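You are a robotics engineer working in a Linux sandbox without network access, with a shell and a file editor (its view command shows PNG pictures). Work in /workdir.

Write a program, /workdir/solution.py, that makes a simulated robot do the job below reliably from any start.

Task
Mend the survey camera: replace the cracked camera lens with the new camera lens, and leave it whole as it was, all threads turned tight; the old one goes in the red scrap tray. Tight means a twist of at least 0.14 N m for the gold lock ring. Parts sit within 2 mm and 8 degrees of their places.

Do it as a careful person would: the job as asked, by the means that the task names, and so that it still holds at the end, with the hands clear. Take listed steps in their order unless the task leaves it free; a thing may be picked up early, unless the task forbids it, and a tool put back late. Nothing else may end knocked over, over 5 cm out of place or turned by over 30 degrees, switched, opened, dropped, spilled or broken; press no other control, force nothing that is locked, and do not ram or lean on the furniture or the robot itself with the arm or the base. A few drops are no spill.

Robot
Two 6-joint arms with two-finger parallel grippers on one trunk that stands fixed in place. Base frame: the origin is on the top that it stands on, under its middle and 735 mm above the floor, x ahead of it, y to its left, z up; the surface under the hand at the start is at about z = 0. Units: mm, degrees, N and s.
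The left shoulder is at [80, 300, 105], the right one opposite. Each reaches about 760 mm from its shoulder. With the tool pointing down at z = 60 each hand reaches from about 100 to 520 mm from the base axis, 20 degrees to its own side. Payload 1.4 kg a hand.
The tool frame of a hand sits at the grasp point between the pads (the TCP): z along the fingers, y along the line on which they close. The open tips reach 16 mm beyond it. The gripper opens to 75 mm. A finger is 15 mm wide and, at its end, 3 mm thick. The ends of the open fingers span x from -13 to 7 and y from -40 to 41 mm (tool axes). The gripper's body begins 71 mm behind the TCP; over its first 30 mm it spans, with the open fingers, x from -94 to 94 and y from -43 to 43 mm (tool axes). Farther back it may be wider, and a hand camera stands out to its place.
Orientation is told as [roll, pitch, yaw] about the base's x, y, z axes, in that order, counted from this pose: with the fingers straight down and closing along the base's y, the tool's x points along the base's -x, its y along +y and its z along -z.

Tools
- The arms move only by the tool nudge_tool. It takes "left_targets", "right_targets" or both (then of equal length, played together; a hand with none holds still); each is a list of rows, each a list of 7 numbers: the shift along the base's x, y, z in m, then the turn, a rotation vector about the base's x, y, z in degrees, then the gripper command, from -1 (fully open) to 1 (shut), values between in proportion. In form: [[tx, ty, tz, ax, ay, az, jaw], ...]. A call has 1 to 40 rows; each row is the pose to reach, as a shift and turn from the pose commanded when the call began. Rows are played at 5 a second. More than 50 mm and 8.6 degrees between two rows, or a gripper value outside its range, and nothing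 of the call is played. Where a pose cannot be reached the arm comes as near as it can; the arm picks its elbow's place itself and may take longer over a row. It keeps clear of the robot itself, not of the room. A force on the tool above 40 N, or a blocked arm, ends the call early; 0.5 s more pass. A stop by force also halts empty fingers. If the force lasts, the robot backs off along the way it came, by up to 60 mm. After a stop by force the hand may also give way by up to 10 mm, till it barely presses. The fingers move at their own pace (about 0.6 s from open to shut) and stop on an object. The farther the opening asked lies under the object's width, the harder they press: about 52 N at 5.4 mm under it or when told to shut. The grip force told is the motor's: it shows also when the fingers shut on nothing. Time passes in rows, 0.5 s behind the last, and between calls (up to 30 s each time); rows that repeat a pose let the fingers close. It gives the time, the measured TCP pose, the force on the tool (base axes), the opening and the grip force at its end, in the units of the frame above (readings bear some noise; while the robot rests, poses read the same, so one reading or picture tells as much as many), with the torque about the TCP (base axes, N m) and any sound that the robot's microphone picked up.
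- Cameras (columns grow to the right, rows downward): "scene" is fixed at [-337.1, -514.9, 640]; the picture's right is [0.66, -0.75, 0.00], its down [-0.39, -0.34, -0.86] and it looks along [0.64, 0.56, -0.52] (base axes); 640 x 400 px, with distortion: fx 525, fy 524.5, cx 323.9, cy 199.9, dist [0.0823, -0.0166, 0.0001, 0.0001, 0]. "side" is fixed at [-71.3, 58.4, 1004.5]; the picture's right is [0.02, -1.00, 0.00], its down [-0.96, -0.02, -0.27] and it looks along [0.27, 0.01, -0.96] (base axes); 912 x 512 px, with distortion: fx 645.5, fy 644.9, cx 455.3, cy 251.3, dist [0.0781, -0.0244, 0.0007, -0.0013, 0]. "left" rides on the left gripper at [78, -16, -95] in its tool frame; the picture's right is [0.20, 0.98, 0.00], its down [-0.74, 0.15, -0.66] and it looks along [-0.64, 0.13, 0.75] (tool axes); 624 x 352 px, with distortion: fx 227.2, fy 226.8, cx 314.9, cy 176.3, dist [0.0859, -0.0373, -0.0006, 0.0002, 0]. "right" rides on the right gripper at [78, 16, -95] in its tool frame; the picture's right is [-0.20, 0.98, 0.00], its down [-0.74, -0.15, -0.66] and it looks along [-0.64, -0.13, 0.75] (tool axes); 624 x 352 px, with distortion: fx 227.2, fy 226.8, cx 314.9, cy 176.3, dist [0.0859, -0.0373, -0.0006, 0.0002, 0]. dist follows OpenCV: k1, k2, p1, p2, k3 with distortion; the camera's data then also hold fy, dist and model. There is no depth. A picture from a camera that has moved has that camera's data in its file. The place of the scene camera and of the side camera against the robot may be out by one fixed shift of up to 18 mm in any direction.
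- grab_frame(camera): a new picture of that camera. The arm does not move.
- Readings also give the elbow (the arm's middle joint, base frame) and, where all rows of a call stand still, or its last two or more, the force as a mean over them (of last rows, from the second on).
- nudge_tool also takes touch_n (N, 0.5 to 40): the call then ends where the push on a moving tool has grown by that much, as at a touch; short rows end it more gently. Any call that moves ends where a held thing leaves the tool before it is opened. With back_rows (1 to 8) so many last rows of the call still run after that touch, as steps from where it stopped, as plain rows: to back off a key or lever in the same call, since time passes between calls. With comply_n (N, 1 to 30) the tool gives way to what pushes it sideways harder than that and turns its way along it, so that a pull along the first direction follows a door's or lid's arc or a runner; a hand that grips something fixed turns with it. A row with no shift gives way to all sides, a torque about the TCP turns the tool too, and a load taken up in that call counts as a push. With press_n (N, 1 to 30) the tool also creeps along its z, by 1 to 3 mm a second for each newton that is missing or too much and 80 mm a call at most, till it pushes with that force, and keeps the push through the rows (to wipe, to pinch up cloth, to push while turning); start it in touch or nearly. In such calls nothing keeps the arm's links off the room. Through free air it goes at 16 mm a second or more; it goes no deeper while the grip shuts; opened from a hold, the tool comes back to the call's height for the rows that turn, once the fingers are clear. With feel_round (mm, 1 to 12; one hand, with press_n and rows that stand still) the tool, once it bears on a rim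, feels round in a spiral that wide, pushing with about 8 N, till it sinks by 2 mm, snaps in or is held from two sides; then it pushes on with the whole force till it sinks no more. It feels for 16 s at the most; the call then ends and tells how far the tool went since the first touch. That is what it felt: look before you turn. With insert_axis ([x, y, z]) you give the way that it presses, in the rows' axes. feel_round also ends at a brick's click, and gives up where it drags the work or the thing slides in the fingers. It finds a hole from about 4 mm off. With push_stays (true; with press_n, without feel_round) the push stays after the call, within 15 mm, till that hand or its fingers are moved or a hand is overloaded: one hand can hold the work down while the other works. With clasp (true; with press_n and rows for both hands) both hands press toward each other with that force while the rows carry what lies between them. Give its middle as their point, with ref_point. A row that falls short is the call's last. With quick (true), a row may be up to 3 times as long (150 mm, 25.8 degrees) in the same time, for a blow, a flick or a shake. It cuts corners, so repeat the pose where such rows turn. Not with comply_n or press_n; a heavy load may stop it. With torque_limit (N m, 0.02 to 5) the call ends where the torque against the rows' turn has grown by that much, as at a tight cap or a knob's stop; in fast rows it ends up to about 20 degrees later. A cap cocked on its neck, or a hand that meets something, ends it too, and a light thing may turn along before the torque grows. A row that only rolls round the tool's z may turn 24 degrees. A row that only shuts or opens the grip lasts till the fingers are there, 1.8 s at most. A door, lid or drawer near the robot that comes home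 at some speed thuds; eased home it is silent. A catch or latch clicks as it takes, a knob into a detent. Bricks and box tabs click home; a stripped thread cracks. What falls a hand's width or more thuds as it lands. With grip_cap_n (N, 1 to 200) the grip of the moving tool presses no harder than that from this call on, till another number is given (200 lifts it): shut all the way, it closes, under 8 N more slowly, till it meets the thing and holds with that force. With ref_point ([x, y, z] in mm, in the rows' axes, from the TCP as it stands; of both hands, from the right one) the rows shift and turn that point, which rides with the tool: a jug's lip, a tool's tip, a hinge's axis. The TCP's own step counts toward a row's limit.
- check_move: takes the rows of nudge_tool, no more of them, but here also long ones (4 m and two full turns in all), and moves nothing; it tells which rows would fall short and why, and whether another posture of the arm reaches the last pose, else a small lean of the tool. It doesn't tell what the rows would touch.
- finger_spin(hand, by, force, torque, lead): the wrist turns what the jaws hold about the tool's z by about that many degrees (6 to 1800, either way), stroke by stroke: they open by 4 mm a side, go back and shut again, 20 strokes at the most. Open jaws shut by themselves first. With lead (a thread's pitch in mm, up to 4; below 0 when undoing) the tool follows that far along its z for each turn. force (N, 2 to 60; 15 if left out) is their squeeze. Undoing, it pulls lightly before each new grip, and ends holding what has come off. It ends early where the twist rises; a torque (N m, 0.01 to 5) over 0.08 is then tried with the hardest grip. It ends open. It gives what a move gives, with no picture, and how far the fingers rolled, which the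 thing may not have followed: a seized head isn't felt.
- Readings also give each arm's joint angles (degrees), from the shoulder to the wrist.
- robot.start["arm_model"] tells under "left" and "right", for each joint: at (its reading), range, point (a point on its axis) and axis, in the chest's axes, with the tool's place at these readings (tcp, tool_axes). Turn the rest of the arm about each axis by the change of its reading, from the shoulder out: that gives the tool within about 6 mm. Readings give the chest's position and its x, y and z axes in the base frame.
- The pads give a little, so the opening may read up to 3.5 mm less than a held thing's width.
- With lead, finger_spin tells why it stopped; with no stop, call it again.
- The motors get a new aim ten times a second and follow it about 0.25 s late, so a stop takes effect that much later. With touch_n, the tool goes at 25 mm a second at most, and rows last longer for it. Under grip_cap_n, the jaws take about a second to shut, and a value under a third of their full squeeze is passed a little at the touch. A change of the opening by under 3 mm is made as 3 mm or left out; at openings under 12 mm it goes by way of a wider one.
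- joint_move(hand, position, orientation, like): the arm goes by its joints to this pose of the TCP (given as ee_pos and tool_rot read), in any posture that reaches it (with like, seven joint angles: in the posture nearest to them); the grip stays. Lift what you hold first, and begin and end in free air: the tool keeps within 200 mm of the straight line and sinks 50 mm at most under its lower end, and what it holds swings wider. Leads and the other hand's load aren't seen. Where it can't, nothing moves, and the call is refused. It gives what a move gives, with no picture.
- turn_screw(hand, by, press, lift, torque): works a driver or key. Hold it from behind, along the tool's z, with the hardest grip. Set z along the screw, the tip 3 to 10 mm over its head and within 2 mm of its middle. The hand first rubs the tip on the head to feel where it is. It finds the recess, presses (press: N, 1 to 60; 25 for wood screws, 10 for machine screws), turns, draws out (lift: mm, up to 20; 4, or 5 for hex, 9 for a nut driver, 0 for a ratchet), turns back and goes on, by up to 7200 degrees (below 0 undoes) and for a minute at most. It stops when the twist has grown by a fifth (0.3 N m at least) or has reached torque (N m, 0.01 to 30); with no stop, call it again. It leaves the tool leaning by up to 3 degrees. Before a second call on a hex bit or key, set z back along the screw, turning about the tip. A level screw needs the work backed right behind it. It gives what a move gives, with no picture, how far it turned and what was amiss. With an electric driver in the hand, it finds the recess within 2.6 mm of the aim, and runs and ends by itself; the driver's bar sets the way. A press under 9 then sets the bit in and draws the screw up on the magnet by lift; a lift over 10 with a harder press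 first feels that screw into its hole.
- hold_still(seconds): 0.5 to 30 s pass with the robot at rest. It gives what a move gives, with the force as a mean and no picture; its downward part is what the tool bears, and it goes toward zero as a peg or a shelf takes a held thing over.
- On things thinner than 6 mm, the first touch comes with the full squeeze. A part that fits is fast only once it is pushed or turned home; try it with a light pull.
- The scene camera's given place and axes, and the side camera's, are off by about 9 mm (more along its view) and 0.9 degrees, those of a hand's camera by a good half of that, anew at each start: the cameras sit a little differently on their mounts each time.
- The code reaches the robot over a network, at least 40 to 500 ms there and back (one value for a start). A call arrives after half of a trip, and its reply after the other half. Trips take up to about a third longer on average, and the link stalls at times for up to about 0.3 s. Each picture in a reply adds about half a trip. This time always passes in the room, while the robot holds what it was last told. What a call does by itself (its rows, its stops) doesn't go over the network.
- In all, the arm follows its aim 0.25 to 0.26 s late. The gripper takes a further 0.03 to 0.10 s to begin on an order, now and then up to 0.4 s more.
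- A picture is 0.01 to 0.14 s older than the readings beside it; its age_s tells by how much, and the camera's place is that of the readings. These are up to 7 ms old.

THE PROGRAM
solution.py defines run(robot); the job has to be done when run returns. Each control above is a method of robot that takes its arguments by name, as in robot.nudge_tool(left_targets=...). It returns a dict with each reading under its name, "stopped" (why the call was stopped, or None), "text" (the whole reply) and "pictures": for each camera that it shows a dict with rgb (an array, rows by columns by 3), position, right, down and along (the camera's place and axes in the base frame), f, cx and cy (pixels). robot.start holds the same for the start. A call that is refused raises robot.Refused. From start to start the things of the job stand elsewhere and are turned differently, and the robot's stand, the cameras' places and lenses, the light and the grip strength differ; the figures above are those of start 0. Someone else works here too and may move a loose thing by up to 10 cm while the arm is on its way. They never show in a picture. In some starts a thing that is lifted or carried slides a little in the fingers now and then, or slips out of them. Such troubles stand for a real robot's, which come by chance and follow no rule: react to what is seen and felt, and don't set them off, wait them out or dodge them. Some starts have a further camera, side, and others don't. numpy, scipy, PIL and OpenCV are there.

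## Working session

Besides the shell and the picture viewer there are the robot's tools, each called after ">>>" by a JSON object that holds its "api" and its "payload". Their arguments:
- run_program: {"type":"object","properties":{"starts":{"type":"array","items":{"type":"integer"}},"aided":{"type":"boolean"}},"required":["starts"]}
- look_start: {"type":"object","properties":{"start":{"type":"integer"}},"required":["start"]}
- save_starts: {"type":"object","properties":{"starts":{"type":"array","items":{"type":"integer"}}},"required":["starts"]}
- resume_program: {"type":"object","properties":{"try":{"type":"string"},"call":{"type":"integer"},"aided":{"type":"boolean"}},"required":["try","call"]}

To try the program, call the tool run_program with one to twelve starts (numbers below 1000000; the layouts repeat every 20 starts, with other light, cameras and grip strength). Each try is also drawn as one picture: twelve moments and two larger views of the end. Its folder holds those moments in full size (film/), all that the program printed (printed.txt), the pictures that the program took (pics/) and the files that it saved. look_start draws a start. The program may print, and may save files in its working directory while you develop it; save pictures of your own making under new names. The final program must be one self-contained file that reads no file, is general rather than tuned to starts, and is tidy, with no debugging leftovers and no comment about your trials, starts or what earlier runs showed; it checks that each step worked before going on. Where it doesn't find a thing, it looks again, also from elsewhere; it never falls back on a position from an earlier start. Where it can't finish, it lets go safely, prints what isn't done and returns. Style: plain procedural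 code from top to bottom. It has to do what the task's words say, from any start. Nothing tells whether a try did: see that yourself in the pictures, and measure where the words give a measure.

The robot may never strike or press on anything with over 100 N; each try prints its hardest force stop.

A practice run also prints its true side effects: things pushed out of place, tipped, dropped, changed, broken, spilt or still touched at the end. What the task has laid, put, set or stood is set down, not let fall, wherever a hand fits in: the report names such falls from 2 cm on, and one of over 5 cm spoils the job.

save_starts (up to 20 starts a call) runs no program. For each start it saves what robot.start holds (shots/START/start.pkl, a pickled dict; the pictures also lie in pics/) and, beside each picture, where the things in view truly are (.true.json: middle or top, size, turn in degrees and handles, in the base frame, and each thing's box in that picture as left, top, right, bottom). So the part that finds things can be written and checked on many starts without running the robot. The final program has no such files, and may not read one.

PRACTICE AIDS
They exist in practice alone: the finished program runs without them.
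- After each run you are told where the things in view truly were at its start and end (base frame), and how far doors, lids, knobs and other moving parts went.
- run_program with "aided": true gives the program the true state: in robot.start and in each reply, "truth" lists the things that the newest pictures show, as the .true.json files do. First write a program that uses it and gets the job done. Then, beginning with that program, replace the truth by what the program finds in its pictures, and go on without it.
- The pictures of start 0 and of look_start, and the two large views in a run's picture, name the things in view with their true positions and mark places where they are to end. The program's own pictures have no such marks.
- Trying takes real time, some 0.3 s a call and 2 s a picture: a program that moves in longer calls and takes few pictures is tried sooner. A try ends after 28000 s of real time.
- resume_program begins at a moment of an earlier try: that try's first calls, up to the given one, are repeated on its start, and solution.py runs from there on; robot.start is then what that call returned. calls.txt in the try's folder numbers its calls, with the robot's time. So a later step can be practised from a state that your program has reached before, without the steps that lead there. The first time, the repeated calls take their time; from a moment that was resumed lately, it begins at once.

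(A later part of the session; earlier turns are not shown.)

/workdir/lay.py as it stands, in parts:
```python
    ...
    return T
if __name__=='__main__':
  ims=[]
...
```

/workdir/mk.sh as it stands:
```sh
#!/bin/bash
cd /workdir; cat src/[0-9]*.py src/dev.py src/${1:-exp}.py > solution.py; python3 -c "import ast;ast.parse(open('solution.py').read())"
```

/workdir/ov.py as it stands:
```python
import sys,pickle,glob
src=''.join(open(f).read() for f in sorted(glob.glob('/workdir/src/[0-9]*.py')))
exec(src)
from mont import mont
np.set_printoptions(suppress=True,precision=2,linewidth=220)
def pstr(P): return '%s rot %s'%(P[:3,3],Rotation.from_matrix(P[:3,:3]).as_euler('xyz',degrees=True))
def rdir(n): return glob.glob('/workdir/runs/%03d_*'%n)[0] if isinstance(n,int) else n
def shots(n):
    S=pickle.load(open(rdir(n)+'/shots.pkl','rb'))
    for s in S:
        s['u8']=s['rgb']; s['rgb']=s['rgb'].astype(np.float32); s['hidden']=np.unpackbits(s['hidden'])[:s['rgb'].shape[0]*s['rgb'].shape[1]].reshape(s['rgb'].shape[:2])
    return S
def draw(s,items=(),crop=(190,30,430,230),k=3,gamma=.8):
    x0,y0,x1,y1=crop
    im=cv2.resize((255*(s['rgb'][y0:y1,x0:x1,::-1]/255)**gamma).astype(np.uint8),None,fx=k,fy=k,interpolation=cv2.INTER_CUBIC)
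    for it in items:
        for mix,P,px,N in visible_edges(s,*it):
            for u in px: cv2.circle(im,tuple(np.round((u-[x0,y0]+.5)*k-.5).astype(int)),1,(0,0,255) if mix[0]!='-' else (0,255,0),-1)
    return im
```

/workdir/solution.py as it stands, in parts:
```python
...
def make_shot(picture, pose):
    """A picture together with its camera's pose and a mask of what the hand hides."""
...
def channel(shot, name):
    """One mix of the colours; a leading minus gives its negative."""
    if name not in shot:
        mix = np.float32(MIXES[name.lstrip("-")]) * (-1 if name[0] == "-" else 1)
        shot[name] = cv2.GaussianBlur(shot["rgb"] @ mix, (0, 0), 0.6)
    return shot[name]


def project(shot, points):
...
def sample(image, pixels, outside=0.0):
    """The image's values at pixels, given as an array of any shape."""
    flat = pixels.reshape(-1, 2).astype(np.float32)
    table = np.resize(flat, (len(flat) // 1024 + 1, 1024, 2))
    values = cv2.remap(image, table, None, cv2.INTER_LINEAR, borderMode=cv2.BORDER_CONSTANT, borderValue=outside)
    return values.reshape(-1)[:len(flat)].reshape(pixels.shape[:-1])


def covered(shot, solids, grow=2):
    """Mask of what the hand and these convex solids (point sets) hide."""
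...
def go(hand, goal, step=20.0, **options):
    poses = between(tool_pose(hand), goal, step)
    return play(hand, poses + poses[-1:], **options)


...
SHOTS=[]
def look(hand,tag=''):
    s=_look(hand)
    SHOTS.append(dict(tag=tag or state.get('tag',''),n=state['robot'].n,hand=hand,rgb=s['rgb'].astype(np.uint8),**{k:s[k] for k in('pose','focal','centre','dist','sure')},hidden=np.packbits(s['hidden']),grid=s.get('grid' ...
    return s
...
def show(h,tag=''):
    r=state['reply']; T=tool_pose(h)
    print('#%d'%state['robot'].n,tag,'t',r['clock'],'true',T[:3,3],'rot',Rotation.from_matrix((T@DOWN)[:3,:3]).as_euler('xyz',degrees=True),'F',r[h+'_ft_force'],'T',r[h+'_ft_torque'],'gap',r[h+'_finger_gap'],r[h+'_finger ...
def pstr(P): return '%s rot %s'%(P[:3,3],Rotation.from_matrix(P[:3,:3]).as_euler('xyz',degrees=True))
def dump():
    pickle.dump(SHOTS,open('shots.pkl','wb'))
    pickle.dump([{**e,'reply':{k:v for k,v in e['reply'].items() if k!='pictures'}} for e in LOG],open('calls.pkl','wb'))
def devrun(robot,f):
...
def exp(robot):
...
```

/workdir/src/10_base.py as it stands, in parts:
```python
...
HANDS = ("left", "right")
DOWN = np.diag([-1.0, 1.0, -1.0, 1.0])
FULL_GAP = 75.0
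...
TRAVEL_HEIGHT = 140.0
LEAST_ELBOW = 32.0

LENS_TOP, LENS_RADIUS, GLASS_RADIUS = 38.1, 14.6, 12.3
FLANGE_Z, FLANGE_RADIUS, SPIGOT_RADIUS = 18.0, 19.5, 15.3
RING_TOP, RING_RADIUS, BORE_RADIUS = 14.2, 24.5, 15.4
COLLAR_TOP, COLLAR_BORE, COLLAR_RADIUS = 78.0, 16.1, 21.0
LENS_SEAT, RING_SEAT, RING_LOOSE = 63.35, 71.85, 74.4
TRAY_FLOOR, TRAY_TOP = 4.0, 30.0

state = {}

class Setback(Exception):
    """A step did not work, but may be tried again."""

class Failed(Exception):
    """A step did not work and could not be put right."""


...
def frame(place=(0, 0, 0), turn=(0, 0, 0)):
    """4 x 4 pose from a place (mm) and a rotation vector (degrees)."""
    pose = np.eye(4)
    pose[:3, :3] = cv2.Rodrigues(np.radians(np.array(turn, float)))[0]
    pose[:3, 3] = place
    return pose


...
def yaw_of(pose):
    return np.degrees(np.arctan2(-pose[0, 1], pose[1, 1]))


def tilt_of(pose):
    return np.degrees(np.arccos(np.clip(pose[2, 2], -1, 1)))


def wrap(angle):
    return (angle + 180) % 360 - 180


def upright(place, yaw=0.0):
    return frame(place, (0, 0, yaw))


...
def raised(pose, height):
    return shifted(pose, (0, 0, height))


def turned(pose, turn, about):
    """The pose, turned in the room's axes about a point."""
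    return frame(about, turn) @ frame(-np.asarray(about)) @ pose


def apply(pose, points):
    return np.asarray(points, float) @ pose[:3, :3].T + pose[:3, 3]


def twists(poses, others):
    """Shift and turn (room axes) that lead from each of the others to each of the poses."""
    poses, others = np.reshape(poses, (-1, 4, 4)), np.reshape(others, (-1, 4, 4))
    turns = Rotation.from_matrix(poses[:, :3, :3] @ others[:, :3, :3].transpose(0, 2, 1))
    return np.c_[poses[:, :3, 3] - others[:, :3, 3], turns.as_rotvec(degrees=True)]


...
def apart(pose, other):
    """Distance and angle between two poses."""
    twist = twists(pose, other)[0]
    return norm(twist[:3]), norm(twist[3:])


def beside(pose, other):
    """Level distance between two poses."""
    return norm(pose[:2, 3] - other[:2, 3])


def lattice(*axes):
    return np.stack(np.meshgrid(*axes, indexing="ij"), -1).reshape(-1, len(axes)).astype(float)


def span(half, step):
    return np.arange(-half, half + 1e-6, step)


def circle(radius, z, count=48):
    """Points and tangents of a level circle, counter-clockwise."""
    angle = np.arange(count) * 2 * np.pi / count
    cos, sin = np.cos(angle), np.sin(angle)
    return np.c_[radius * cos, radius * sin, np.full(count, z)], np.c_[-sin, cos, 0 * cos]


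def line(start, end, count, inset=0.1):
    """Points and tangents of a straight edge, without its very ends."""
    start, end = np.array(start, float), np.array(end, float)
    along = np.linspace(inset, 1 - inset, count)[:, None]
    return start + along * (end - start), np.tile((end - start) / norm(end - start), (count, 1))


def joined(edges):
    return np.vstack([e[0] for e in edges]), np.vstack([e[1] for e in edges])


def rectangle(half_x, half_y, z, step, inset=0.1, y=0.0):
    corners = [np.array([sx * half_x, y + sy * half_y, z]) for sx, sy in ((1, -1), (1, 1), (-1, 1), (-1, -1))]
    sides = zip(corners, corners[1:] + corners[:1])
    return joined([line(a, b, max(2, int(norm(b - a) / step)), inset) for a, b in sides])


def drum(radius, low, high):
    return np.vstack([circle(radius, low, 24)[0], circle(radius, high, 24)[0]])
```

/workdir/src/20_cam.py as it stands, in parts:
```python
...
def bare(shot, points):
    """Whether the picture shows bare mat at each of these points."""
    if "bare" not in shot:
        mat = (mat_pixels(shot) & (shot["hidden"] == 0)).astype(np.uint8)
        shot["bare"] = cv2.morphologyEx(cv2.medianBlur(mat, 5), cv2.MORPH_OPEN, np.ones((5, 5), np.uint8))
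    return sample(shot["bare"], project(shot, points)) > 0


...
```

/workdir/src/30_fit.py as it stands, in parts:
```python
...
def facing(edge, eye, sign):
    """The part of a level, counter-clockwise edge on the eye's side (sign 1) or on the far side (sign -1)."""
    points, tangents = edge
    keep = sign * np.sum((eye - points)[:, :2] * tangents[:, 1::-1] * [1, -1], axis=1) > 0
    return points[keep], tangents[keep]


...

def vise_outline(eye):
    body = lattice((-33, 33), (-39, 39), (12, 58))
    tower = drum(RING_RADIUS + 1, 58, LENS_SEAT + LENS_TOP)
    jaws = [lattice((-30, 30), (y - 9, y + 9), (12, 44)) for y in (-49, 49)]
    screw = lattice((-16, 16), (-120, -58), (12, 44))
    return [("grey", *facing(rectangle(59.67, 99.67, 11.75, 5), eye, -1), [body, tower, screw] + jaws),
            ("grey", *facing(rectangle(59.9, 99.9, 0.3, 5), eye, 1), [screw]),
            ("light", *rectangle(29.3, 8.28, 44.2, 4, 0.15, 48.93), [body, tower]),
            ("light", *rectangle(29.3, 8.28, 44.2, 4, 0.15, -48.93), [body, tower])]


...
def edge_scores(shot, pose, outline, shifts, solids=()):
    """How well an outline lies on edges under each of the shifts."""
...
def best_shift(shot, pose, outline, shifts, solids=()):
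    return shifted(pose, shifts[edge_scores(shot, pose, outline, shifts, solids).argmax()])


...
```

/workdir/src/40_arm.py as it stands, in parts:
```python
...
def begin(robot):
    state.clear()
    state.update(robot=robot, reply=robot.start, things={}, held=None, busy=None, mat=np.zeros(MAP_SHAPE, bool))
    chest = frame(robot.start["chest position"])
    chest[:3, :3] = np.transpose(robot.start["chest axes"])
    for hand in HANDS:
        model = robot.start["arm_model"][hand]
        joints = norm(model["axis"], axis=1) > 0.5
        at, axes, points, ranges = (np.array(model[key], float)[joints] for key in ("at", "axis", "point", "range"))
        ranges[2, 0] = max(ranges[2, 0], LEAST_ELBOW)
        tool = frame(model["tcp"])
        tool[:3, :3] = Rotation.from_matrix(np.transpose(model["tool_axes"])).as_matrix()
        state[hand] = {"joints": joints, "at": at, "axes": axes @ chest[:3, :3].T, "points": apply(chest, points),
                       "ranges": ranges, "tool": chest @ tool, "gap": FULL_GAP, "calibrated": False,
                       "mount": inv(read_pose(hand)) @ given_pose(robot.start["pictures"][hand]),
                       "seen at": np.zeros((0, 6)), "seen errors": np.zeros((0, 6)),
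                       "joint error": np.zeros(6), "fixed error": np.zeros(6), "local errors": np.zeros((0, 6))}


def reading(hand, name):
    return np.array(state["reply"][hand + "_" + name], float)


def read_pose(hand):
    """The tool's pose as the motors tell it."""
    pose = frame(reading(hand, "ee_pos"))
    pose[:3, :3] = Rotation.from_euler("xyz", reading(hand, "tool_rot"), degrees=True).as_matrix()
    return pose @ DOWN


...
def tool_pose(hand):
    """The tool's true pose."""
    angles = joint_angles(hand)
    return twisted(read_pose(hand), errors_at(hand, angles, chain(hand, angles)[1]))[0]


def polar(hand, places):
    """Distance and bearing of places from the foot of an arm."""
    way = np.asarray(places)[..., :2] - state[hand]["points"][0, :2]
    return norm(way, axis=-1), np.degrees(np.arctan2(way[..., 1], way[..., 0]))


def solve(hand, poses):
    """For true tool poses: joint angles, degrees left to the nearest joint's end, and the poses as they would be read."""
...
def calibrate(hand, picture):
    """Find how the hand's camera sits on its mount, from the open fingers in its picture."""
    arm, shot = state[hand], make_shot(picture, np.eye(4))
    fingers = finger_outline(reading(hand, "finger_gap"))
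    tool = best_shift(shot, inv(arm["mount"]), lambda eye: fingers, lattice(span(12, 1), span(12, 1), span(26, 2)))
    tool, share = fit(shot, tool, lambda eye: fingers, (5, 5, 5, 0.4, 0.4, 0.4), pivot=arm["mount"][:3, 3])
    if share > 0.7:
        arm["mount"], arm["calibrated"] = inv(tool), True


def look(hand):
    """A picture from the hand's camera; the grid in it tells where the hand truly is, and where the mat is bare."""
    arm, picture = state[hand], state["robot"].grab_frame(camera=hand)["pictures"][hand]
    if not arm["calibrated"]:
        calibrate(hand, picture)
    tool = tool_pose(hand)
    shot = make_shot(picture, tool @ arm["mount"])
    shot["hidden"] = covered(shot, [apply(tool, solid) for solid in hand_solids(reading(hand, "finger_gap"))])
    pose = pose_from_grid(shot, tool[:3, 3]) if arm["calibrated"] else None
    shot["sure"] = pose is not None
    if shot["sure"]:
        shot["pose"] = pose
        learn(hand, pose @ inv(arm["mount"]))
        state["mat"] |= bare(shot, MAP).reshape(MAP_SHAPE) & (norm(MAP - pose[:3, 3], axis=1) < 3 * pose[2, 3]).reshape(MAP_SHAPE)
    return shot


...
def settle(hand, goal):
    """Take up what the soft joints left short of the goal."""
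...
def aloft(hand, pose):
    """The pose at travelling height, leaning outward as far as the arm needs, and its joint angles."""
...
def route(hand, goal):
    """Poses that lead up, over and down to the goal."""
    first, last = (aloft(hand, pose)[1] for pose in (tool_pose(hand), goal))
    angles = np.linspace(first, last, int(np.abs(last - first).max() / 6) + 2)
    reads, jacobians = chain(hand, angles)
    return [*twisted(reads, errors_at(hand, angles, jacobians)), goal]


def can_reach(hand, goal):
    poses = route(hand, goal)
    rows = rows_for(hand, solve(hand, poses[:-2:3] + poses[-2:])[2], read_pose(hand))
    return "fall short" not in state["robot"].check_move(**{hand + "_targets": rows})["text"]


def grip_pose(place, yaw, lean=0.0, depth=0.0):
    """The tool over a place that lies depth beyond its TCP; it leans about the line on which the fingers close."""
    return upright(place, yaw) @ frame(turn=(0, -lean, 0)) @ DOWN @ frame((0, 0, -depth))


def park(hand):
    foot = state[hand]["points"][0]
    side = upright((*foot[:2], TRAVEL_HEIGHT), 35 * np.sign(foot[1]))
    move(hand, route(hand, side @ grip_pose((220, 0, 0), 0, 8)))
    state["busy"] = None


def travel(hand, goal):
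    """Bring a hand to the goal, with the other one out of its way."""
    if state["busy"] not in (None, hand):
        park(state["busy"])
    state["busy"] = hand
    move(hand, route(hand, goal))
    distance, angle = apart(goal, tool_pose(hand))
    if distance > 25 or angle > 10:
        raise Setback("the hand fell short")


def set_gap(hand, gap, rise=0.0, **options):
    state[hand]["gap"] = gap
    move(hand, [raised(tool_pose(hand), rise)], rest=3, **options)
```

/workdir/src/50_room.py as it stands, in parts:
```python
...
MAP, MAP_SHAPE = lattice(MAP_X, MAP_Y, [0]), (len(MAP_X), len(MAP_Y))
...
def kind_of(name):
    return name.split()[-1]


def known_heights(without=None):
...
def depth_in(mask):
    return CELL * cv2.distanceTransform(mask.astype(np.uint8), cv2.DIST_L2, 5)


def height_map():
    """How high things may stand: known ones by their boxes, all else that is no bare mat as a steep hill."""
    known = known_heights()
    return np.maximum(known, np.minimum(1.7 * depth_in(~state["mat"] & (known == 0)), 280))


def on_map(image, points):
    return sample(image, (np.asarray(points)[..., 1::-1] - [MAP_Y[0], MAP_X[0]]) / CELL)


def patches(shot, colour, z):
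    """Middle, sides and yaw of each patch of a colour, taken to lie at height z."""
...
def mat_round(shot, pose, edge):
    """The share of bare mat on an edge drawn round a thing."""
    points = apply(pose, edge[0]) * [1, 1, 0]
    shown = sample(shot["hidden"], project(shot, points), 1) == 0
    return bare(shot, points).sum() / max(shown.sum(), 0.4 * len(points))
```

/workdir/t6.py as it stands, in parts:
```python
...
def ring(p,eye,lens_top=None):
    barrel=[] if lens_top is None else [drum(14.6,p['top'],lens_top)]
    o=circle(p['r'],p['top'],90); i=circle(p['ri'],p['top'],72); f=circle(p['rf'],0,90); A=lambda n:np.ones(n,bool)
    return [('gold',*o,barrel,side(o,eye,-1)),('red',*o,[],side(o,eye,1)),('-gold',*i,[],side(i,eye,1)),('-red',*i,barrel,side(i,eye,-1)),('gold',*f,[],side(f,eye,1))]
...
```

```bash
cd /workdir && python3 - <<'E'
p='/workdir/src/30_fit.py'; s=open(p).read()
s=s.replace('''def vise_outline(eye):''','''def tray_outline(eye):
    return [("red", *facing(rectangle(65, 50, TRAY_TOP, 4), eye, -1), []), ("red", *facing(rectangle(65, 50, 0, 4), eye, 1), [])]


def vise_outline(eye):''')
open(p,'w').write(s)
p='/workdir/src/40_arm.py'; s=open(p).read()
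s=s.replace("things={}, held=None, busy=None,","things={}, held=None, busy=None, refused=[],")
s=s.replace('''    shot = make_shot(picture, tool @ arm["mount"])
''','''    shot = state["shot"] = make_shot(picture, tool @ arm["mount"])
''')
s=s.replace('''def travel(hand, goal):
    """Bring a hand to the goal, with the other one out of its way."""
    if state["busy"] not in (None, hand):
        park(state["busy"])
    state["busy"] = hand
    move(hand, route(hand, goal))
''','''def make_way(hand):
    if state["busy"] not in (None, hand):
        park(state["busy"])
    state["busy"] = hand


def travel(hand, goal):
    """Bring a hand to travelling height over the goal, with the other one out of its way."""
    make_way(hand)
    goal = aloft(hand, goal)[0]
    move(hand, route(hand, goal))
''')
s=s.replace('''def can_reach(hand, goal):
''','''def can_reach(hand, goal):
    make_way(hand)
''')
open(p,'w').write(s)
E
cat >> src/50_room.py <<'E'


def hand_points(gap):
    """Points on the lower side of the fingers and the gripper's body, in the tool's frame."""
    edges = (((7, 3, 16), (7, 20, -42)), ((7, 0, 16), (7, 0, -42)), ((-6.5, 3, 16), (-80, 20, -70)), ((-6.5, 0, 16), (-80, 2, -70)))
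    finger = joined([line(*edge, 12, 0) for edge in edges])[0] + [0, gap / 2, 0]
    return np.vstack([finger, finger * [1, -1, 1], lattice(span(94, 23.5), span(66, 22), [-71])])


def reach_costs(hand, poses):
    """How near each tool pose lies to the ends of the arm's reach; infinite beyond them."""
    angles, room, _ = solve(hand, poses)
    cramped = np.maximum(190 - polar(hand, poses[:, :3, 3])[0], 0)
    costs = np.where(room > 5, np.maximum(16 - room, 0) + 0.03 * np.abs(angles[:, 5]) + 0.3 * cramped, np.inf)
    for other, pose in state["refused"]:
        twist = twists(poses, pose)
        costs[(other == hand) & (norm(twist[:, :3], axis=1) < 15) & (norm(twist[:, 3:], axis=1) < 12)] = np.inf
    return costs


def crowding(poses, heights, gap):
    """How near the hand comes to things at each tool pose."""
    points = hand_points(gap) @ poses[:, :3, :3].transpose(0, 2, 1) + poses[:, None, :3, 3]
    near = on_map(cv2.dilate(heights, np.ones((5, 5), np.uint8)), points) + 10 - points[..., 2]
    return 3 * np.maximum(near.max(axis=1), 0)


def confirmed(hand, pose):
    """Ask the robot whether a hand can go to a pose; a refused pose is not planned again."""
    if can_reach(hand, pose):
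        return True
    state["refused"].append((hand, pose))
    return False


def view(place):
    """A picture of a place from above, or None if no hand gets there."""
    poses = np.array([grip_pose((*place[:2], TRAVEL_HEIGHT), yaw, lean) for yaw in YAWS[::2] for lean in (0, 12, 24)])
    backs = np.repeat([0, 50, 100, 160], len(poses))
    poses = np.tile(poses, (4, 1, 1))
    poses[:, :2, 3] += backs[:, None] * poses[:, 1::-1, 1] * [-1, 1]
    leans = np.degrees(np.arccos(np.clip(-poses[:, 2, 2], -1, 1)))
    costs = crowding(poses, height_map(), FULL_GAP) + 0.1 * backs + 0.2 * leans
    for _ in range(4):
        totals = np.array([costs + reach_costs(hand, poses) + 5 * (hand != state["busy"]) for hand in HANDS])
        if state["held"]:
            totals[HANDS.index(state["held"]["hand"]) - 1] = np.inf
        hand, best = np.unravel_index(totals.argmin(), totals.shape)
        if totals.min() < 70 and confirmed(HANDS[hand], poses[best]):
            travel(HANDS[hand], poses[best])
            return look(HANDS[hand])
    return None


# ---------------------------------------------------------------- finding things

# Per kind of thing: its colour, the height and width of that colour, its outline, and where the mat shows round it.
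LOOKS = {"lens": ("blue", 37, 25, lens_outline, 32), "ring": ("gold", 10, 52, ring_outline, 38),
         "tray": ("red", 22, 120, tray_outline, 95), "vise": ("gold", 82, 52, mounted_ring_outline, 125)}


def sightings(name, shot):
    """Where a picture shows a thing (of the vise: its ring), each with the share of its outline that was seen."""
    kind, found = kind_of(name), []
    colour, z, width, outline, around = LOOKS[kind]
    others = [pose for other, pose in state["things"].items() if other != name and kind_of(other) == kind]
    for middle, sides, yaw in patches(shot, colour, z):
        if sides[0] < 0.3 * width or sides[1] > 2 * width:
            continue
        shifts = lattice(span(0.32 * width, width / 50), span(0.32 * width, width / 50), [0])
        for turn in (yaw, yaw + 90) if kind == "tray" else (0,):
            pose = best_shift(shot, upright((*middle, RING_SEAT * (kind == "vise")), turn), outline, shifts)
            pose, share = fit(shot, pose, outline, (4, 4, 0, 0, 0, 5 * (kind == "tray")))
            if share > 0.7 and mat_round(shot, pose, circle(around, 0)) > 0.35 and all(beside(pose, p) > 25 for p in others):
                found.append((share - beside(pose, shot["pose"]) / 1000, pose))
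    return found


def note_best(name, found):
    if found:
        pose = max(found, key=lambda sighting: sighting[0])[1]
        state["things"][name] = upright((*pose[:2, 3], 0), yaw_of(pose))
    return bool(found)


def find(name):
    """Look for a thing: in the last picture, then from above one place after the other, from where it last was."""
    if name in state["things"] or note_best(name, sightings(name, state["shot"])):
        return
    last = state.get("last seen " + name, frame((250, 0, 0)))[:2, 3]
    places = np.vstack([last + lattice(span(110, 110), span(130, 130)), lattice((90, 240, 390, 540), span(480, 160))])
    for place in places[np.argsort(norm(places - last, axis=1))]:
        shot = view(place)
        if shot and note_best(name, sightings(name, shot)):
            return
    raise Failed(f"the {name} was not found")


def forget(name):
    state["last seen " + name] = state["things"].pop(name)


def survey():
    """Look over the table with both hands, and find all that the job needs."""
    shots = []
    for hand in HANDS:
        foot = state[hand]["points"][0]
        inward = -np.sign(foot[1])
        for bearing, yaw in ((-8, 0), (28, 8), (58, 25)):
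            travel(hand, upright((*foot[:2], TRAVEL_HEIGHT), inward * bearing) @ grip_pose((215, 0, 0), inward * yaw))
            shots.append(look(hand))
        if not len(state[hand]["seen at"]):
            raise Failed(f"the {hand} hand's camera could not be placed")
    for name in ("vise", "tray", "new lens"):
        note_best(name, [found for shot in shots if shot["sure"] for found in sightings(name, shot)])
        find(name)


def on_vise(pose):
    return beside(pose, state["things"]["vise"]) < 8


def carried_solids():
    if not state["held"]:
        return []
    pose = tool_pose(state["held"]["hand"]) @ state["held"]["grip"]
    if kind_of(state["held"]["name"]) == "ring":
        return [apply(pose, drum(RING_RADIUS, 0, RING_TOP))]
    return [apply(pose, drum(SPIGOT_RADIUS, 0, LENS_TOP)), apply(pose, drum(FLANGE_RADIUS, FLANGE_Z - 6, FLANGE_Z))]


def refit(name, shot, reach=5.0, rise=0.0):
    """Measure a thing anew near where it was; rise: how far its height may have changed."""
    pose, kind = state["things"][name], kind_of(name)
    outline = mounted_ring_outline if kind == "ring" and on_vise(pose) else LOOKS[kind][3]
    pose = best_shift(shot, pose, outline, lattice(span(reach, 1), span(reach, 1), span(rise, 1)), carried_solids())
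    pose, share = fit(shot, pose, outline, (3, 3, rise, 0, 0, 3 * (kind == "tray")), carried_solids())
    if share < 0.55:
        if not on_vise(state["things"][name]):
            forget(name)
        raise Setback(f"the {name} is not where it was")
    state["things"][name] = pose
    return pose


def mark_yaw(shot, pose):
    """The bearing of the red mark on a lens's rim, and how clearly it stands out."""
    rims = np.array([circle(radius, LENS_TOP, 360)[0] for radius in (12.9, 13.4, 13.9)])
    red = sample(channel(shot, "red"), project(shot, apply(pose, rims))).mean(axis=0)
    red -= np.median(red)
    peak, around = red.argmax(), np.arange(-15, 16)
    weight = np.maximum(red[(peak + around) % 360] - 0.4 * red[peak], 0)
    return yaw_of(pose) + peak + around @ weight / max(weight.sum(), 1e-6), red[peak]


def measure_vise():
    """From above: the axis of the camera's mount, and the way that its key slot points (the vise's -x)."""
    things = state["things"]
    for _ in range(3):
        shot = view(things["vise"][:2, 3])
        if shot and note_best("vise", sightings("vise", shot)):
            break
        forget("vise")
        find("vise")
    else:
        raise Failed("the camera in its vise could not be measured")
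    axis = things["vise"][:3, 3]
    yaws = np.arange(-90, 90, 2.0)
    scores = [edge_scores(shot, upright(axis, yaw), vise_outline, lattice(span(2, 2), span(2, 2), [0])).max() for yaw in yaws]
    yaw = yaw_of(fit(shot, upright(axis, yaws[np.argmax(scores)]), vise_outline, (2, 2, 0, 0, 0, 3))[0])
    things["ring"], things["old lens"] = upright(axis + (0, 0, RING_SEAT)), upright(axis + (0, 0, LENS_SEAT))
    if abs(wrap(mark_yaw(shot, refit("old lens", shot, 2))[0] - yaw)) < 90:
        yaw += 180
    things["vise"] = upright(axis, yaw)


def free_spots(count):
    """Places with bare mat all round, well within an arm's reach and near the vise."""
    places = lattice(np.arange(100, 480, 20), span(480, 20), [0])
    room = on_map(depth_in(state["mat"] & (known_heights() == 0)), places)
    reach = np.array([polar(hand, places)[0] for hand in HANDS])
    scores = 2 * np.minimum(room, 90) - 0.3 * norm(places - state["things"]["vise"][:3, 3], axis=1) - np.abs(reach - 270).min(axis=0)
    scores[room < 45] = -np.inf
    spots = []
    while len(spots) < count and np.isfinite(scores.max()):
        spots.append(places[scores.argmax()])
        scores[norm(places - spots[-1], axis=1) < 90] = -np.inf
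    return spots
E
python3 - <<'E'
p='/workdir/src/10_base.py'; s=open(p).read()
s=s.replace('''LEAST_ELBOW = 32.0
''','''LEAST_ELBOW = 32.0
YAWS, LEANS = np.arange(0, 360, 10), np.array([0, 8, 16, 24])
''')
open(p,'w').write(s)
E
cat > src/60_job.py <<'E'


# ---------------------------------------------------------------- carrying things

# Per kind of thing: the fingertips' height over its foot, where its axis crosses the tool's z, its width, the opening
# round it, the squeeze, and how far it has to rise straight to be clear of the mount.
GRIPS = {"ring": {"tips": 2.5, "depth": 10.5, "width": 2 * RING_RADIUS, "gap": 68.0, "squeeze": 35.0, "lift": 34.0},
         "lens": {"tips": 22.5, "depth": 7.5, "width": 2 * LENS_RADIUS, "gap": 50.0, "squeeze": 45.0, "lift": 22.0}}


def hold_pose(name, place, yaw, lean):
    """The tool's pose when it holds a thing that stands at this place."""
    grip = GRIPS[kind_of(name)]
    height = grip["tips"] + 16 - grip["depth"] + 6 * np.sin(np.radians(lean))
    return grip_pose(place + np.array([0, 0, height]), yaw, lean, grip["depth"])


def grip_costs(name, place, heights, lift):
    """Per hand, lean and yaw: how awkward it is to hold a thing at a place and to lift it from there."""
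    own = (norm(MAP[:, :2] - place[:2], axis=1) < 31).reshape(MAP_SHAPE)
    heights = np.where(own, np.minimum(heights, max(place[2] - 12, 0)), heights).astype(np.float32)
    poses = np.array([hold_pose(name, place, yaw, lean) for lean in LEANS for yaw in YAWS])
    costs = crowding(poses, heights, GRIPS[kind_of(name)]["gap"]) + 0.3 * np.repeat(LEANS, len(YAWS))
    costs = [costs + np.maximum(reach_costs(hand, poses), reach_costs(hand, raised(poses, lift))) for hand in HANDS]
    return np.reshape(costs, (len(HANDS), len(LEANS), len(YAWS)))


def leg_costs(start, end):
    """Per turn of the thing, hand, lean and yaw at the start: the cost of carrying it from one place to another."""
    return np.array([start + np.roll(end, -turn, axis=2) for turn in range(len(YAWS))])


def plan_carry(name, places, yaw):
    """The easiest way to one of the places (at this yaw, if one is given), if need be by way of a spot on the mat.

    Gives the grip (indices of hand, lean and yaw), the thing's next pose, and whether that is one of the places.
    """
    held, heights, lift = state["held"], height_map(), GRIPS[kind_of(name)]["lift"]
    pose = held["from"] if held else state["things"][name]
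    start = grip_costs(name, pose[:3, 3], heights, lift)
    if held:
        start[:] = np.inf
        start[held["choice"]] = 0
    wanted = np.zeros(len(YAWS)) if yaw is None else np.where(np.abs(wrap(yaw_of(pose) + YAWS - yaw)) <= 5, 0, np.inf)
    ends = [grip_costs(name, place, heights, lift) for place in places]
    options = [leg_costs(start, end) + wanted[:, None, None, None] for end in ends]
    spots = free_spots(12) if not options or np.min(options) > 110 else []
    for spot in spots:
        middle = grip_costs(name, spot, heights, lift)
        onward = np.min([leg_costs(middle, end).min(axis=(1, 2, 3)) for end in ends], axis=0)
        rest = np.array([np.min(onward + np.roll(wanted, -turn)) for turn in range(len(YAWS))])
        options.append(leg_costs(start, middle) + 30 + rest[:, None, None, None])
    if not np.isfinite(np.min(options)):
        raise Failed(f"no hand can bring the {name} to its place")
    goal, turn, *choice = np.unravel_index(np.argmin(options), np.shape(options))
    last = goal < len(places)
    return tuple(choice), upright([*places, *spots][goal], yaw if last and yaw is not None else yaw_of(pose) + YAWS[turn]), last


def gripping(hand, name):
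    return abs(reading(hand, "finger_gap") - GRIPS[kind_of(name)]["width"]) < 4


def close_on(hand, name):
    set_gap(hand, 0.0, grip_cap_n=GRIPS[kind_of(name)]["squeeze"])
    if not gripping(hand, name):
        set_gap(hand, 0.0)
    if not gripping(hand, name):
        raise Setback(f"the fingers missed the {name}")


def slide(hand, goal, step, force):
    """Go straight up or down to the goal in short steps, mending the way at each; False where something resists."""
    pushes, way = [reading(hand, "ft_force")[2]], np.sign(goal[2, 3] - tool_pose(hand)[2, 3])
    for _ in range(30):
        left = way * (goal[2, 3] - tool_pose(hand)[2, 3])
        if left < 1.0:
            return True
        move(hand, [raised(goal, -way * max(left - step, 0))])
        if way * (np.median(pushes) - reading(hand, "ft_force")[2]) > force:
            return False
        pushes.append(reading(hand, "ft_force")[2])
    return False


def take(name, choice):
    """Go down over a thing, looking on the way, grip it and lift it clear."""
    hand, lean, yaw = HANDS[choice[0]], LEANS[choice[1]], YAWS[choice[2]]
    grip, things = GRIPS[kind_of(name)], state["things"]
    mounted, marks = on_vise(things[name]), []

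    def measured(reach):
        shot = look(hand)
        pose = refit(name, shot, reach, 3 if mounted else 0)
        if kind_of(name) == "lens":
            marks.append(mark_yaw(shot, pose))
        return hold_pose(name, pose[:3, 3], yaw, lean)

    state[hand]["gap"] = grip["gap"]
    travel(hand, hold_pose(name, things[name][:3, 3], yaw, lean))
    if name == "new lens" and not mounted and "aimed" not in state:
        pass
    goal = measured(4 if mounted else 12)
    if not mounted:
        move(hand, [raised(goal, 35)])
        goal = measured(5)
    settle(hand, raised(goal, grip["lift"]))
    move(hand, [goal], step=10)
    settle(hand, measured(3))
    close_on(hand, name)
    measured(3)
    pose = things.pop(name)
    if marks:
        bearings, clearness = np.transpose(marks[-3:])
        pose = upright(pose[:3, 3], np.angle(np.sum(clearness ** 2 * np.exp(1j * np.radians(bearings))), deg=True))
    state["held"] = {"name": name, "hand": hand, "choice": choice, "from": pose, "grip": inv(tool_pose(hand)) @ pose}
    if not slide(hand, raised(tool_pose(hand), grip["lift"]), 6 if mounted else 12, 16):
        slide(hand, pose @ inv(state["held"]["grip"]), 3, 6)
        release()
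        raise Stuck(f"the {name} does not come free")
    check_grip(look(hand))


def held_pose():
    return tool_pose(state["held"]["hand"]) @ state["held"]["grip"]


def check_grip(shot):
    """See that the thing is still in the fingers, and measure it anew if it has slid there."""
    held = state["held"]
    if not gripping(held["hand"], held["name"]):
        raise Setback(f"the {held['name']} slipped from the fingers")
    outline, top = (ring_outline, RING_TOP) if held["name"] == "ring" else (held_lens_outline, LENS_TOP)
    pose, share = fit(shot, held_pose(), outline, (3, 3, 3, 4, 4, 0), pivot=(0, 0, 0.8 * top))
    return pose, share


def release():
    held = state["held"]
    state["things"][held["name"]] = upright(held_pose()[:3, 3], yaw_of(held_pose()))
    state["held"] = None
    set_gap(held["hand"], GRIPS[kind_of(held["name"])]["gap"], rise=2.0)


def draw_back(hand, height):
    move(hand, [raised(tool_pose(hand), height)], step=10)


def aim(target, shot):
    """Check the place where the held thing is to go; gives its pose, mended by what the picture shows."""
    things = state["things"]
    if on_vise(target):
        if state["held"]["name"] == "ring":
            return target
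        pose, share = fit(shot, things["vise"], collar_outline, (2, 2, 0, 0, 0, 0), carried_solids(), reaches=(3, 1.5))
        if share > 0.5:
            things["vise"] = pose
        return upright((*things["vise"][:2, 3], target[2, 3]), yaw_of(target))
    if target[2, 3] > 0:
        before = things["tray"]
        if beside(refit("tray", shot, 10), before) > 6:
            raise Setback("the tray stands elsewhere")
        return target
    points = apply(target, lattice(span(36, 6), span(36, 6), [0]))
    shown = sample(covered(shot, carried_solids(), 6), project(shot, points), 1) == 0
    if np.sum(shown & ~bare(shot, points)) > 0.15 * shown.sum() + 2:
        state["mat"] &= (norm(MAP - target[:3, 3], axis=1) > 30).reshape(MAP_SHAPE)
        raise Setback("the spot is not free")
    return target


def lower(target, mouth):
    """Lower the held thing until it rests; gives how far above the target that is. It enters something at mouth."""
    hand = state["held"]["hand"]
    goal = target @ inv(state["held"]["grip"])
    if slide(hand, raised(goal, max(mouth - 4, 3)), 2.5, 9) and slide(hand, raised(goal, 3), 5, 9):
        slide(hand, raised(goal, -6), 2.5, 5)
    return held_pose()[2, 3] - target[2, 3]


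def twist_home(target):
    """Turn the lens to and fro while it rests on its key, until the key drops into the slot."""
    for turn in (4, -4, 8, -8, 13, -13):
        pose = target @ frame(turn=(0, 0, turn))
        hand = state["held"]["hand"]
        move(hand, [raised(pose, held_pose()[2, 3] - target[2, 3] + 1) @ inv(state["held"]["grip"])], turn_step=3)
        if lower(pose, 0) < 1.3:
            return True
    return False


def put(target):
    """Bring the held thing over its place, lower it until it rests there, and let go."""
    held = state["held"]
    name, hand, lift = held["name"], held["hand"], GRIPS[kind_of(held["name"])]["lift"]
    mounted = on_vise(target)
    mouth = (COLLAR_TOP - LENS_SEAT if name != "ring" else LENS_SEAT + LENS_TOP - RING_LOOSE) if mounted else 0
    travel(hand, target @ inv(held["grip"]))
    shot = look(hand)
    check_grip(shot)
    target = aim(target, shot)
    if not mounted:
        move(hand, [raised(target, 35) @ inv(held["grip"])])
        shot = look(hand)
        check_grip(shot)
        target = aim(target, shot)
    move(hand, [raised(target, mouth + 8) @ inv(held["grip"])], step=10)
    settle(hand, raised(target, mouth + 7) @ inv(held["grip"]))
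    if mounted:
        shot = look(hand)
        check_grip(shot)
        target = aim(target, shot)
    height = lower(target, mouth)
    if mounted and name != "ring" and 1.3 < height < 6 and twist_home(target):
        height = 0
    if height > (1.3 if mounted and name != "ring" else 2.5):
        raise Setback(f"the {name} does not go down to its place")
    release()
    state["things"][name] = target
    draw_back(hand, lift)
    refit(name, look(hand), 4, 3 if mounted else 0)


def recover():
    """After a setback: get the hand up and clear, and note what it has lost."""
    held, hand = state["held"], state["busy"]
    if held and not gripping(hand, held["name"]):
        state["last seen " + held["name"]], state["held"] = held_pose(), None
    if not state["held"]:
        set_gap(hand, max(state[hand]["gap"], reading(hand, "finger_gap") + 15, 50).clip(0, FULL_GAP))
    if tool_pose(hand)[2, 3] < TRAVEL_HEIGHT - 20:
        slide(hand, raised(tool_pose(hand), 20), 7, 20)


def bring(name, places, yaw=None):
    """Carry a thing to one of the places that places() gives, and start over where a step does not work."""
    for _ in range(14):
        try:
            if not state["held"]:
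                find(name)
            choice, target, last = plan_carry(name, places(), yaw)
            hand, lean, start = HANDS[choice[0]], LEANS[choice[1]], YAWS[choice[2]]
            pose = state["held"]["from"] if state["held"] else state["things"][name]
            if not confirmed(hand, hold_pose(name, target[:3, 3], start + yaw_of(target) - yaw_of(pose), lean)):
                continue
            if state["held"]:
                put(target)
                if last:
                    return
            elif confirmed(hand, hold_pose(name, pose[:3, 3], start, lean)):
                take(name, choice)
        except Setback as setback:
            trouble = setback
            recover()
    raise Failed(f"the {name} could not be brought to its place")


def tray_places():
    find("tray")
    return list(apply(state["things"]["tray"], lattice((0, -22, 22), (0, -9, 9), [TRAY_FLOOR])))


def vise_place(z):
    return [state["things"]["vise"][:3, 3] + (0, 0, z)]


# ---------------------------------------------------------------- turning the ring

def plan_strokes():
    """The hand, its lean and the two yaws between which it turns the ring most easily."""
    place = state["things"]["ring"][:3, 3]
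    for _ in range(6):
        costs = grip_costs("ring", place, height_map(), 8)
        options = np.array([np.max([np.roll(costs, -k, axis=2) for k in range(steps + 1)], axis=0) + 240 / steps
                            for steps in range(3, 13)])
        steps, hand, lean, first = np.unravel_index(options.argmin(), options.shape)
        ends = YAWS[first], YAWS[first] + 10 * (steps + 3)
        if np.isfinite(options.min()) and all(confirmed(HANDS[hand], hold_pose("ring", place, yaw, LEANS[lean])) for yaw in ends):
            return HANDS[hand], LEANS[lean], ends
    raise Failed("no hand can turn the ring")


def swing(hand, angle, rise=0.0, **options):
    """Turn the hand about the ring's axis; gives how far it turned, and whether it got to the end."""
    start, axis = tool_pose(hand), state["things"]["ring"][:3, 3]
    count = int(abs(angle) / 5.5) + 1
    poses = [raised(turned(start, (0, 0, angle * k / count), axis), rise * min(3 * k / count, 1)) for k in range(1, count + 1)]
    whole = move(hand, poses, **options)
    return abs(wrap(yaw_of(tool_pose(hand)) - yaw_of(start))), whole


def twist_on(hand):
    """The torque against a clockwise turn."""
    return -reading(hand, "ft_torque") @ read_pose(hand)[:3, 2]


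def go_round_ring(hand, lean, yaw):
    """Come down with open fingers round the ring."""
    things = state["things"]
    state[hand]["gap"] = GRIPS["ring"]["gap"]
    travel(hand, hold_pose("ring", things["ring"][:3, 3], yaw, lean))
    goal = hold_pose("ring", refit("ring", look(hand), 4, 3)[:3, 3], yaw, lean)
    move(hand, [raised(goal, 18), goal], step=10)
    look(hand)


def grip_ring(hand, lean, yaw, measure):
    swing(hand, wrap(yaw - yaw_of(tool_pose(hand))))
    if measure:
        refit("ring", look(hand), 3, 2)
    settle(hand, hold_pose("ring", state["things"]["ring"][:3, 3], yaw, lean))
    close_on(hand, "ring")


def unscrew(angle):
    hand, lean, (first, last) = plan_strokes()
    go_round_ring(hand, lean, (first + last) / 2)
    for stroke in range(int(np.ceil(angle / (last - first)))):
        grip_ring(hand, lean, first, stroke % 3 == 0)
        state["things"]["ring"][2, 3] += swing(hand, last - first, (last - first) / 360)[0] / 360
        state["things"]["ring"][2, 3] = min(state["things"]["ring"][2, 3], RING_LOOSE)
        set_gap(hand, GRIPS["ring"]["gap"])
        if stroke == 0:
            look(hand)
    swing(hand, (first - last) / 2)
    draw_back(hand, 18)


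def screw_down():
    """Turn the ring until it is tight; gives the angle that it took."""
    hand, lean, (last, first) = plan_strokes()
    go_round_ring(hand, lean, (first + last) / 2)
    total, running, tight = 0.0, [0.08], False
    for stroke in range(int(2 * THREAD_ANGLE / (first - last))):
        grip_ring(hand, lean, first, stroke % 3 == 0)
        angle, whole = swing(hand, last - first, -2.5, torque_limit=0.17)
        if whole:
            running.append(twist_on(hand))
        high = 0
        while not whole and high < 2 and wrap(yaw_of(tool_pose(hand)) - last) > -3 and angle < first - last + 60:
            angle += max(swing(hand, -1.5)[0], 0.5)
            high = high + 1 if twist_on(hand) > np.median(running) + TIGHT else 0
        total, tight = total + angle, high == 2
        state["things"]["ring"][2, 3] = max(state["things"]["ring"][2, 3] - angle / 360, RING_SEAT)
        set_gap(hand, GRIPS["ring"]["gap"], rise=2.0)
        if tight:
            break
        if stroke == 0:
            look(hand)
    swing(hand, wrap((first + last) / 2 - yaw_of(tool_pose(hand))))
    refit("ring", look(hand), 3, 3)
    draw_back(hand, 18)
    return total if tight else None


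# ---------------------------------------------------------------- the job

def job(robot):
    begin(robot)
    survey()
    measure_vise()
    unscrew(THREAD_ANGLE + 110)
    bring("ring", lambda: free_spots(6))
    bring("old lens", tray_places)
    bring("new lens", lambda: vise_place(LENS_SEAT), yaw_of(state["things"]["vise"]) + 180)
    bring("ring", lambda: vise_place(RING_LOOSE))
    print(screw_down())
    park(state["busy"])
E
python3 - <<'E'
p='/workdir/src/10_base.py'; s=open(p).read()
s=s.replace('''TRAY_FLOOR, TRAY_TOP = 4.0, 30.0
''','''TRAY_FLOOR, TRAY_TOP = 4.0, 30.0
THREAD_ANGLE, TIGHT = 1100.0, 0.25
''').replace('''class Failed(Exception):''','''class Stuck(Exception):
    """A thing that should lift freely is still held fast."""


class Failed(Exception):''')
open(p,'w').write(s)
p='/workdir/src/60_job.py'; s=open(p).read()
s=s.replace('''    if name == "new lens" and not mounted and "aimed" not in state:
        pass
''','')
s=s.replace("set_gap(hand, max(state[hand][\"gap\"], reading(hand, \"finger_gap\") + 15, 50).clip(0, FULL_GAP))","set_gap(hand, np.clip(max(state[hand][\"gap\"], reading(hand, \"finger_gap\") + 19), 50, FULL_GAP))")
open(p,'w').write(s)
E
cat > src/dev.py <<'E'

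# ---- dev
import pickle, time, traceback, functools
np.set_printoptions(suppress=True,precision=2,linewidth=220)
LOG=[]; SHOTS=[]; TEXT=[]; DEPTH=[0]
class Proxy:
    def __init__(s,r): s.r=r; s.start=r.start; s.Refused=r.Refused; s.n=0; s.truth=r.start.get('truth')
    def __getattr__(s,name):
        def f(**k):
            r=getattr(s.r,name)(**k); s.n+=1
            if r.get('truth'): s.truth=r['truth']
            LOG.append(dict(n=s.n,name=name,args=k,reply={a:b for a,b in r.items() if a not in('pictures',)}))
            if name!='grab_frame':
                odd=[l for l in r['text'].split('\n') if not l.startswith(('left_','right_','chest','clock','every row','left joints allow','right joints allow','truth'))]
                if odd: say('!!',name,' | '.join(odd)[:300])
            return r
        return f
def fmt(a):
    if isinstance(a,np.ndarray) and a.shape==(4,4):
        if a[2,2]<0: a=a@DOWN
        return '<%s y%.1f t%.1f>'%(a[:3,3].round(1),yaw_of(a),tilt_of(a))
    if isinstance(a,dict) and 'rgb' in a: return 'shot'
    if isinstance(a,(tuple,list)): return '('+', '.join(fmt(x) for x in a[:5])+')'
    if isinstance(a,(float,np.floating)): return '%.2f'%a
    if callable(a): return getattr(a,'__name__','f')
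    return str(a)
def say(*a): TEXT.append('%4d '%state['robot'].n+'  '*DEPTH[0]+' '.join(fmt(x) for x in a))
def truth(name):
    for o in state['robot'].truth or []:
        if o['name'].startswith(name): return o
def tstr():
    return ' '.join('%s%s y%s t%s'%(n,[int(v) for v in o['centre']],int(o['yaw']),o['tilt']) for n in('gold','crack','new') for o in [truth(n)] if o)
def traced(name,enter):
    f=globals()[name]
    @functools.wraps(f)
    def g(*a,**k):
        if enter: say(name,*a); DEPTH[0]+=1
        try: r=f(*a,**k)
        except Exception as e:
            if not getattr(e,'told',0): say('EXC',name,repr(e)); e.told=1
            raise
        finally:
            if enter: DEPTH[0]-=1
        if not enter: say(name,*a,'->',r)
        elif r is not None: say(' ->',r)
        return r
    globals()[name]=g
for n in 'survey measure_vise unscrew bring take put screw_down recover twist_home view park lower'.split(): traced(n,True)
for n in 'refit mark_yaw plan_carry plan_strokes swing slide aim twist_on'.split(): traced(n,False)
_look=look
def look(hand):
    before=tool_pose(hand); s=_look(hand); h=state['held']
    say('look',len(SHOTS),hand,'sure' if s['sure'] else 'UNSURE',tool_pose(hand),'jump',apart(before,tool_pose(hand)),'F',reading(hand,'ft_force'),'gap',reading(hand,'finger_gap'),tstr())
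    SHOTS.append(dict(n=state['robot'].n,hand=hand,jpg=cv2.imencode('.png',s['rgb'].astype(np.uint8))[1],**{k:s[k] for k in('pose','focal','centre','dist','sure')},hidden=np.packbits(s['hidden']),mount=state[hand]['mount'],gap=reading(hand,'finger_gap'),read=read_pose(hand),tool=tool_pose(hand),q=state['reply'][hand+'_joint angles'],truth=state['robot'].truth,things={k:v.copy() for k,v in state['things'].items()},held=dict(h) if h else None))
    return s
_fit=fit
def fit(shot,guess,outline,*a,**k):
    r=_fit(shot,guess,outline,*a,**k); state['share']=r[1]; return r
_refit=refit
def refit(*a,**k):
    try: return _refit(*a,**k)
    finally: TEXT[-1]+=' share %.2f'%state['share']
_cg=check_grip
def check_grip(shot):
    before=held_pose(); r=_cg(shot)
    if r is not None: d=inv(tool_pose(state['held']['hand'])); say('grip change',twists(d@r[0],d@before)[0],r[1])
    return r
_move=move
def move(hand,poses,*a,**k):
    try: return _move(hand,poses,*a,**k)
    finally:
        LOG[-1]['miss']=twists(tool_pose(hand),poses[-1])[0]
        if VERBOSE: say('  .move',len(poses),poses[-1],'miss',LOG[-1]['miss'].round(1),'F',reading(hand,'ft_force'),'gap',reading(hand,'finger_gap'))
VERBOSE=True
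def dump():
    pickle.dump(SHOTS,open('shots.pkl','wb')); pickle.dump(LOG,open('calls.pkl','wb')); open('log.txt','w').write('\n'.join(TEXT)+'\n')
    pickle.dump({k:v for k,v in state.items() if k not in('robot','reply','shot')},open('state.pkl','wb'))
def devrun(robot,f):
    LOG.clear(); SHOTS.clear(); TEXT.clear(); DEPTH[0]=0; t=time.time(); c=time.process_time()
    try: f(Proxy(robot))
    except Exception: print(traceback.format_exc()[-700:])
    finally:
        dump(); print('calls',state['robot'].n,'looks',len(SHOTS),'real %.0f cpu %.0f'%(time.time()-t,time.process_time()-c),'clock',state['reply']['clock'],'setbacks',sum('EXC' in l for l in TEXT))
E
cat > src/exp.py <<'E'
def run(robot): devrun(robot,job)
E
sed -i "s/    for s in S:\n/XX/" ov.py && python3 - <<'E'
p='/workdir/ov.py'; s=open(p).read()
s=s.replace("        s['u8']=s['rgb'];","        if 'jpg' in s: s['rgb']=cv2.imdecode(s['jpg'],1)\n        s['u8']=s['rgb'];")
open(p,'w').write(s)
E
./mk.sh && wc -l solution.py
```

```text
1402 solution.py
```

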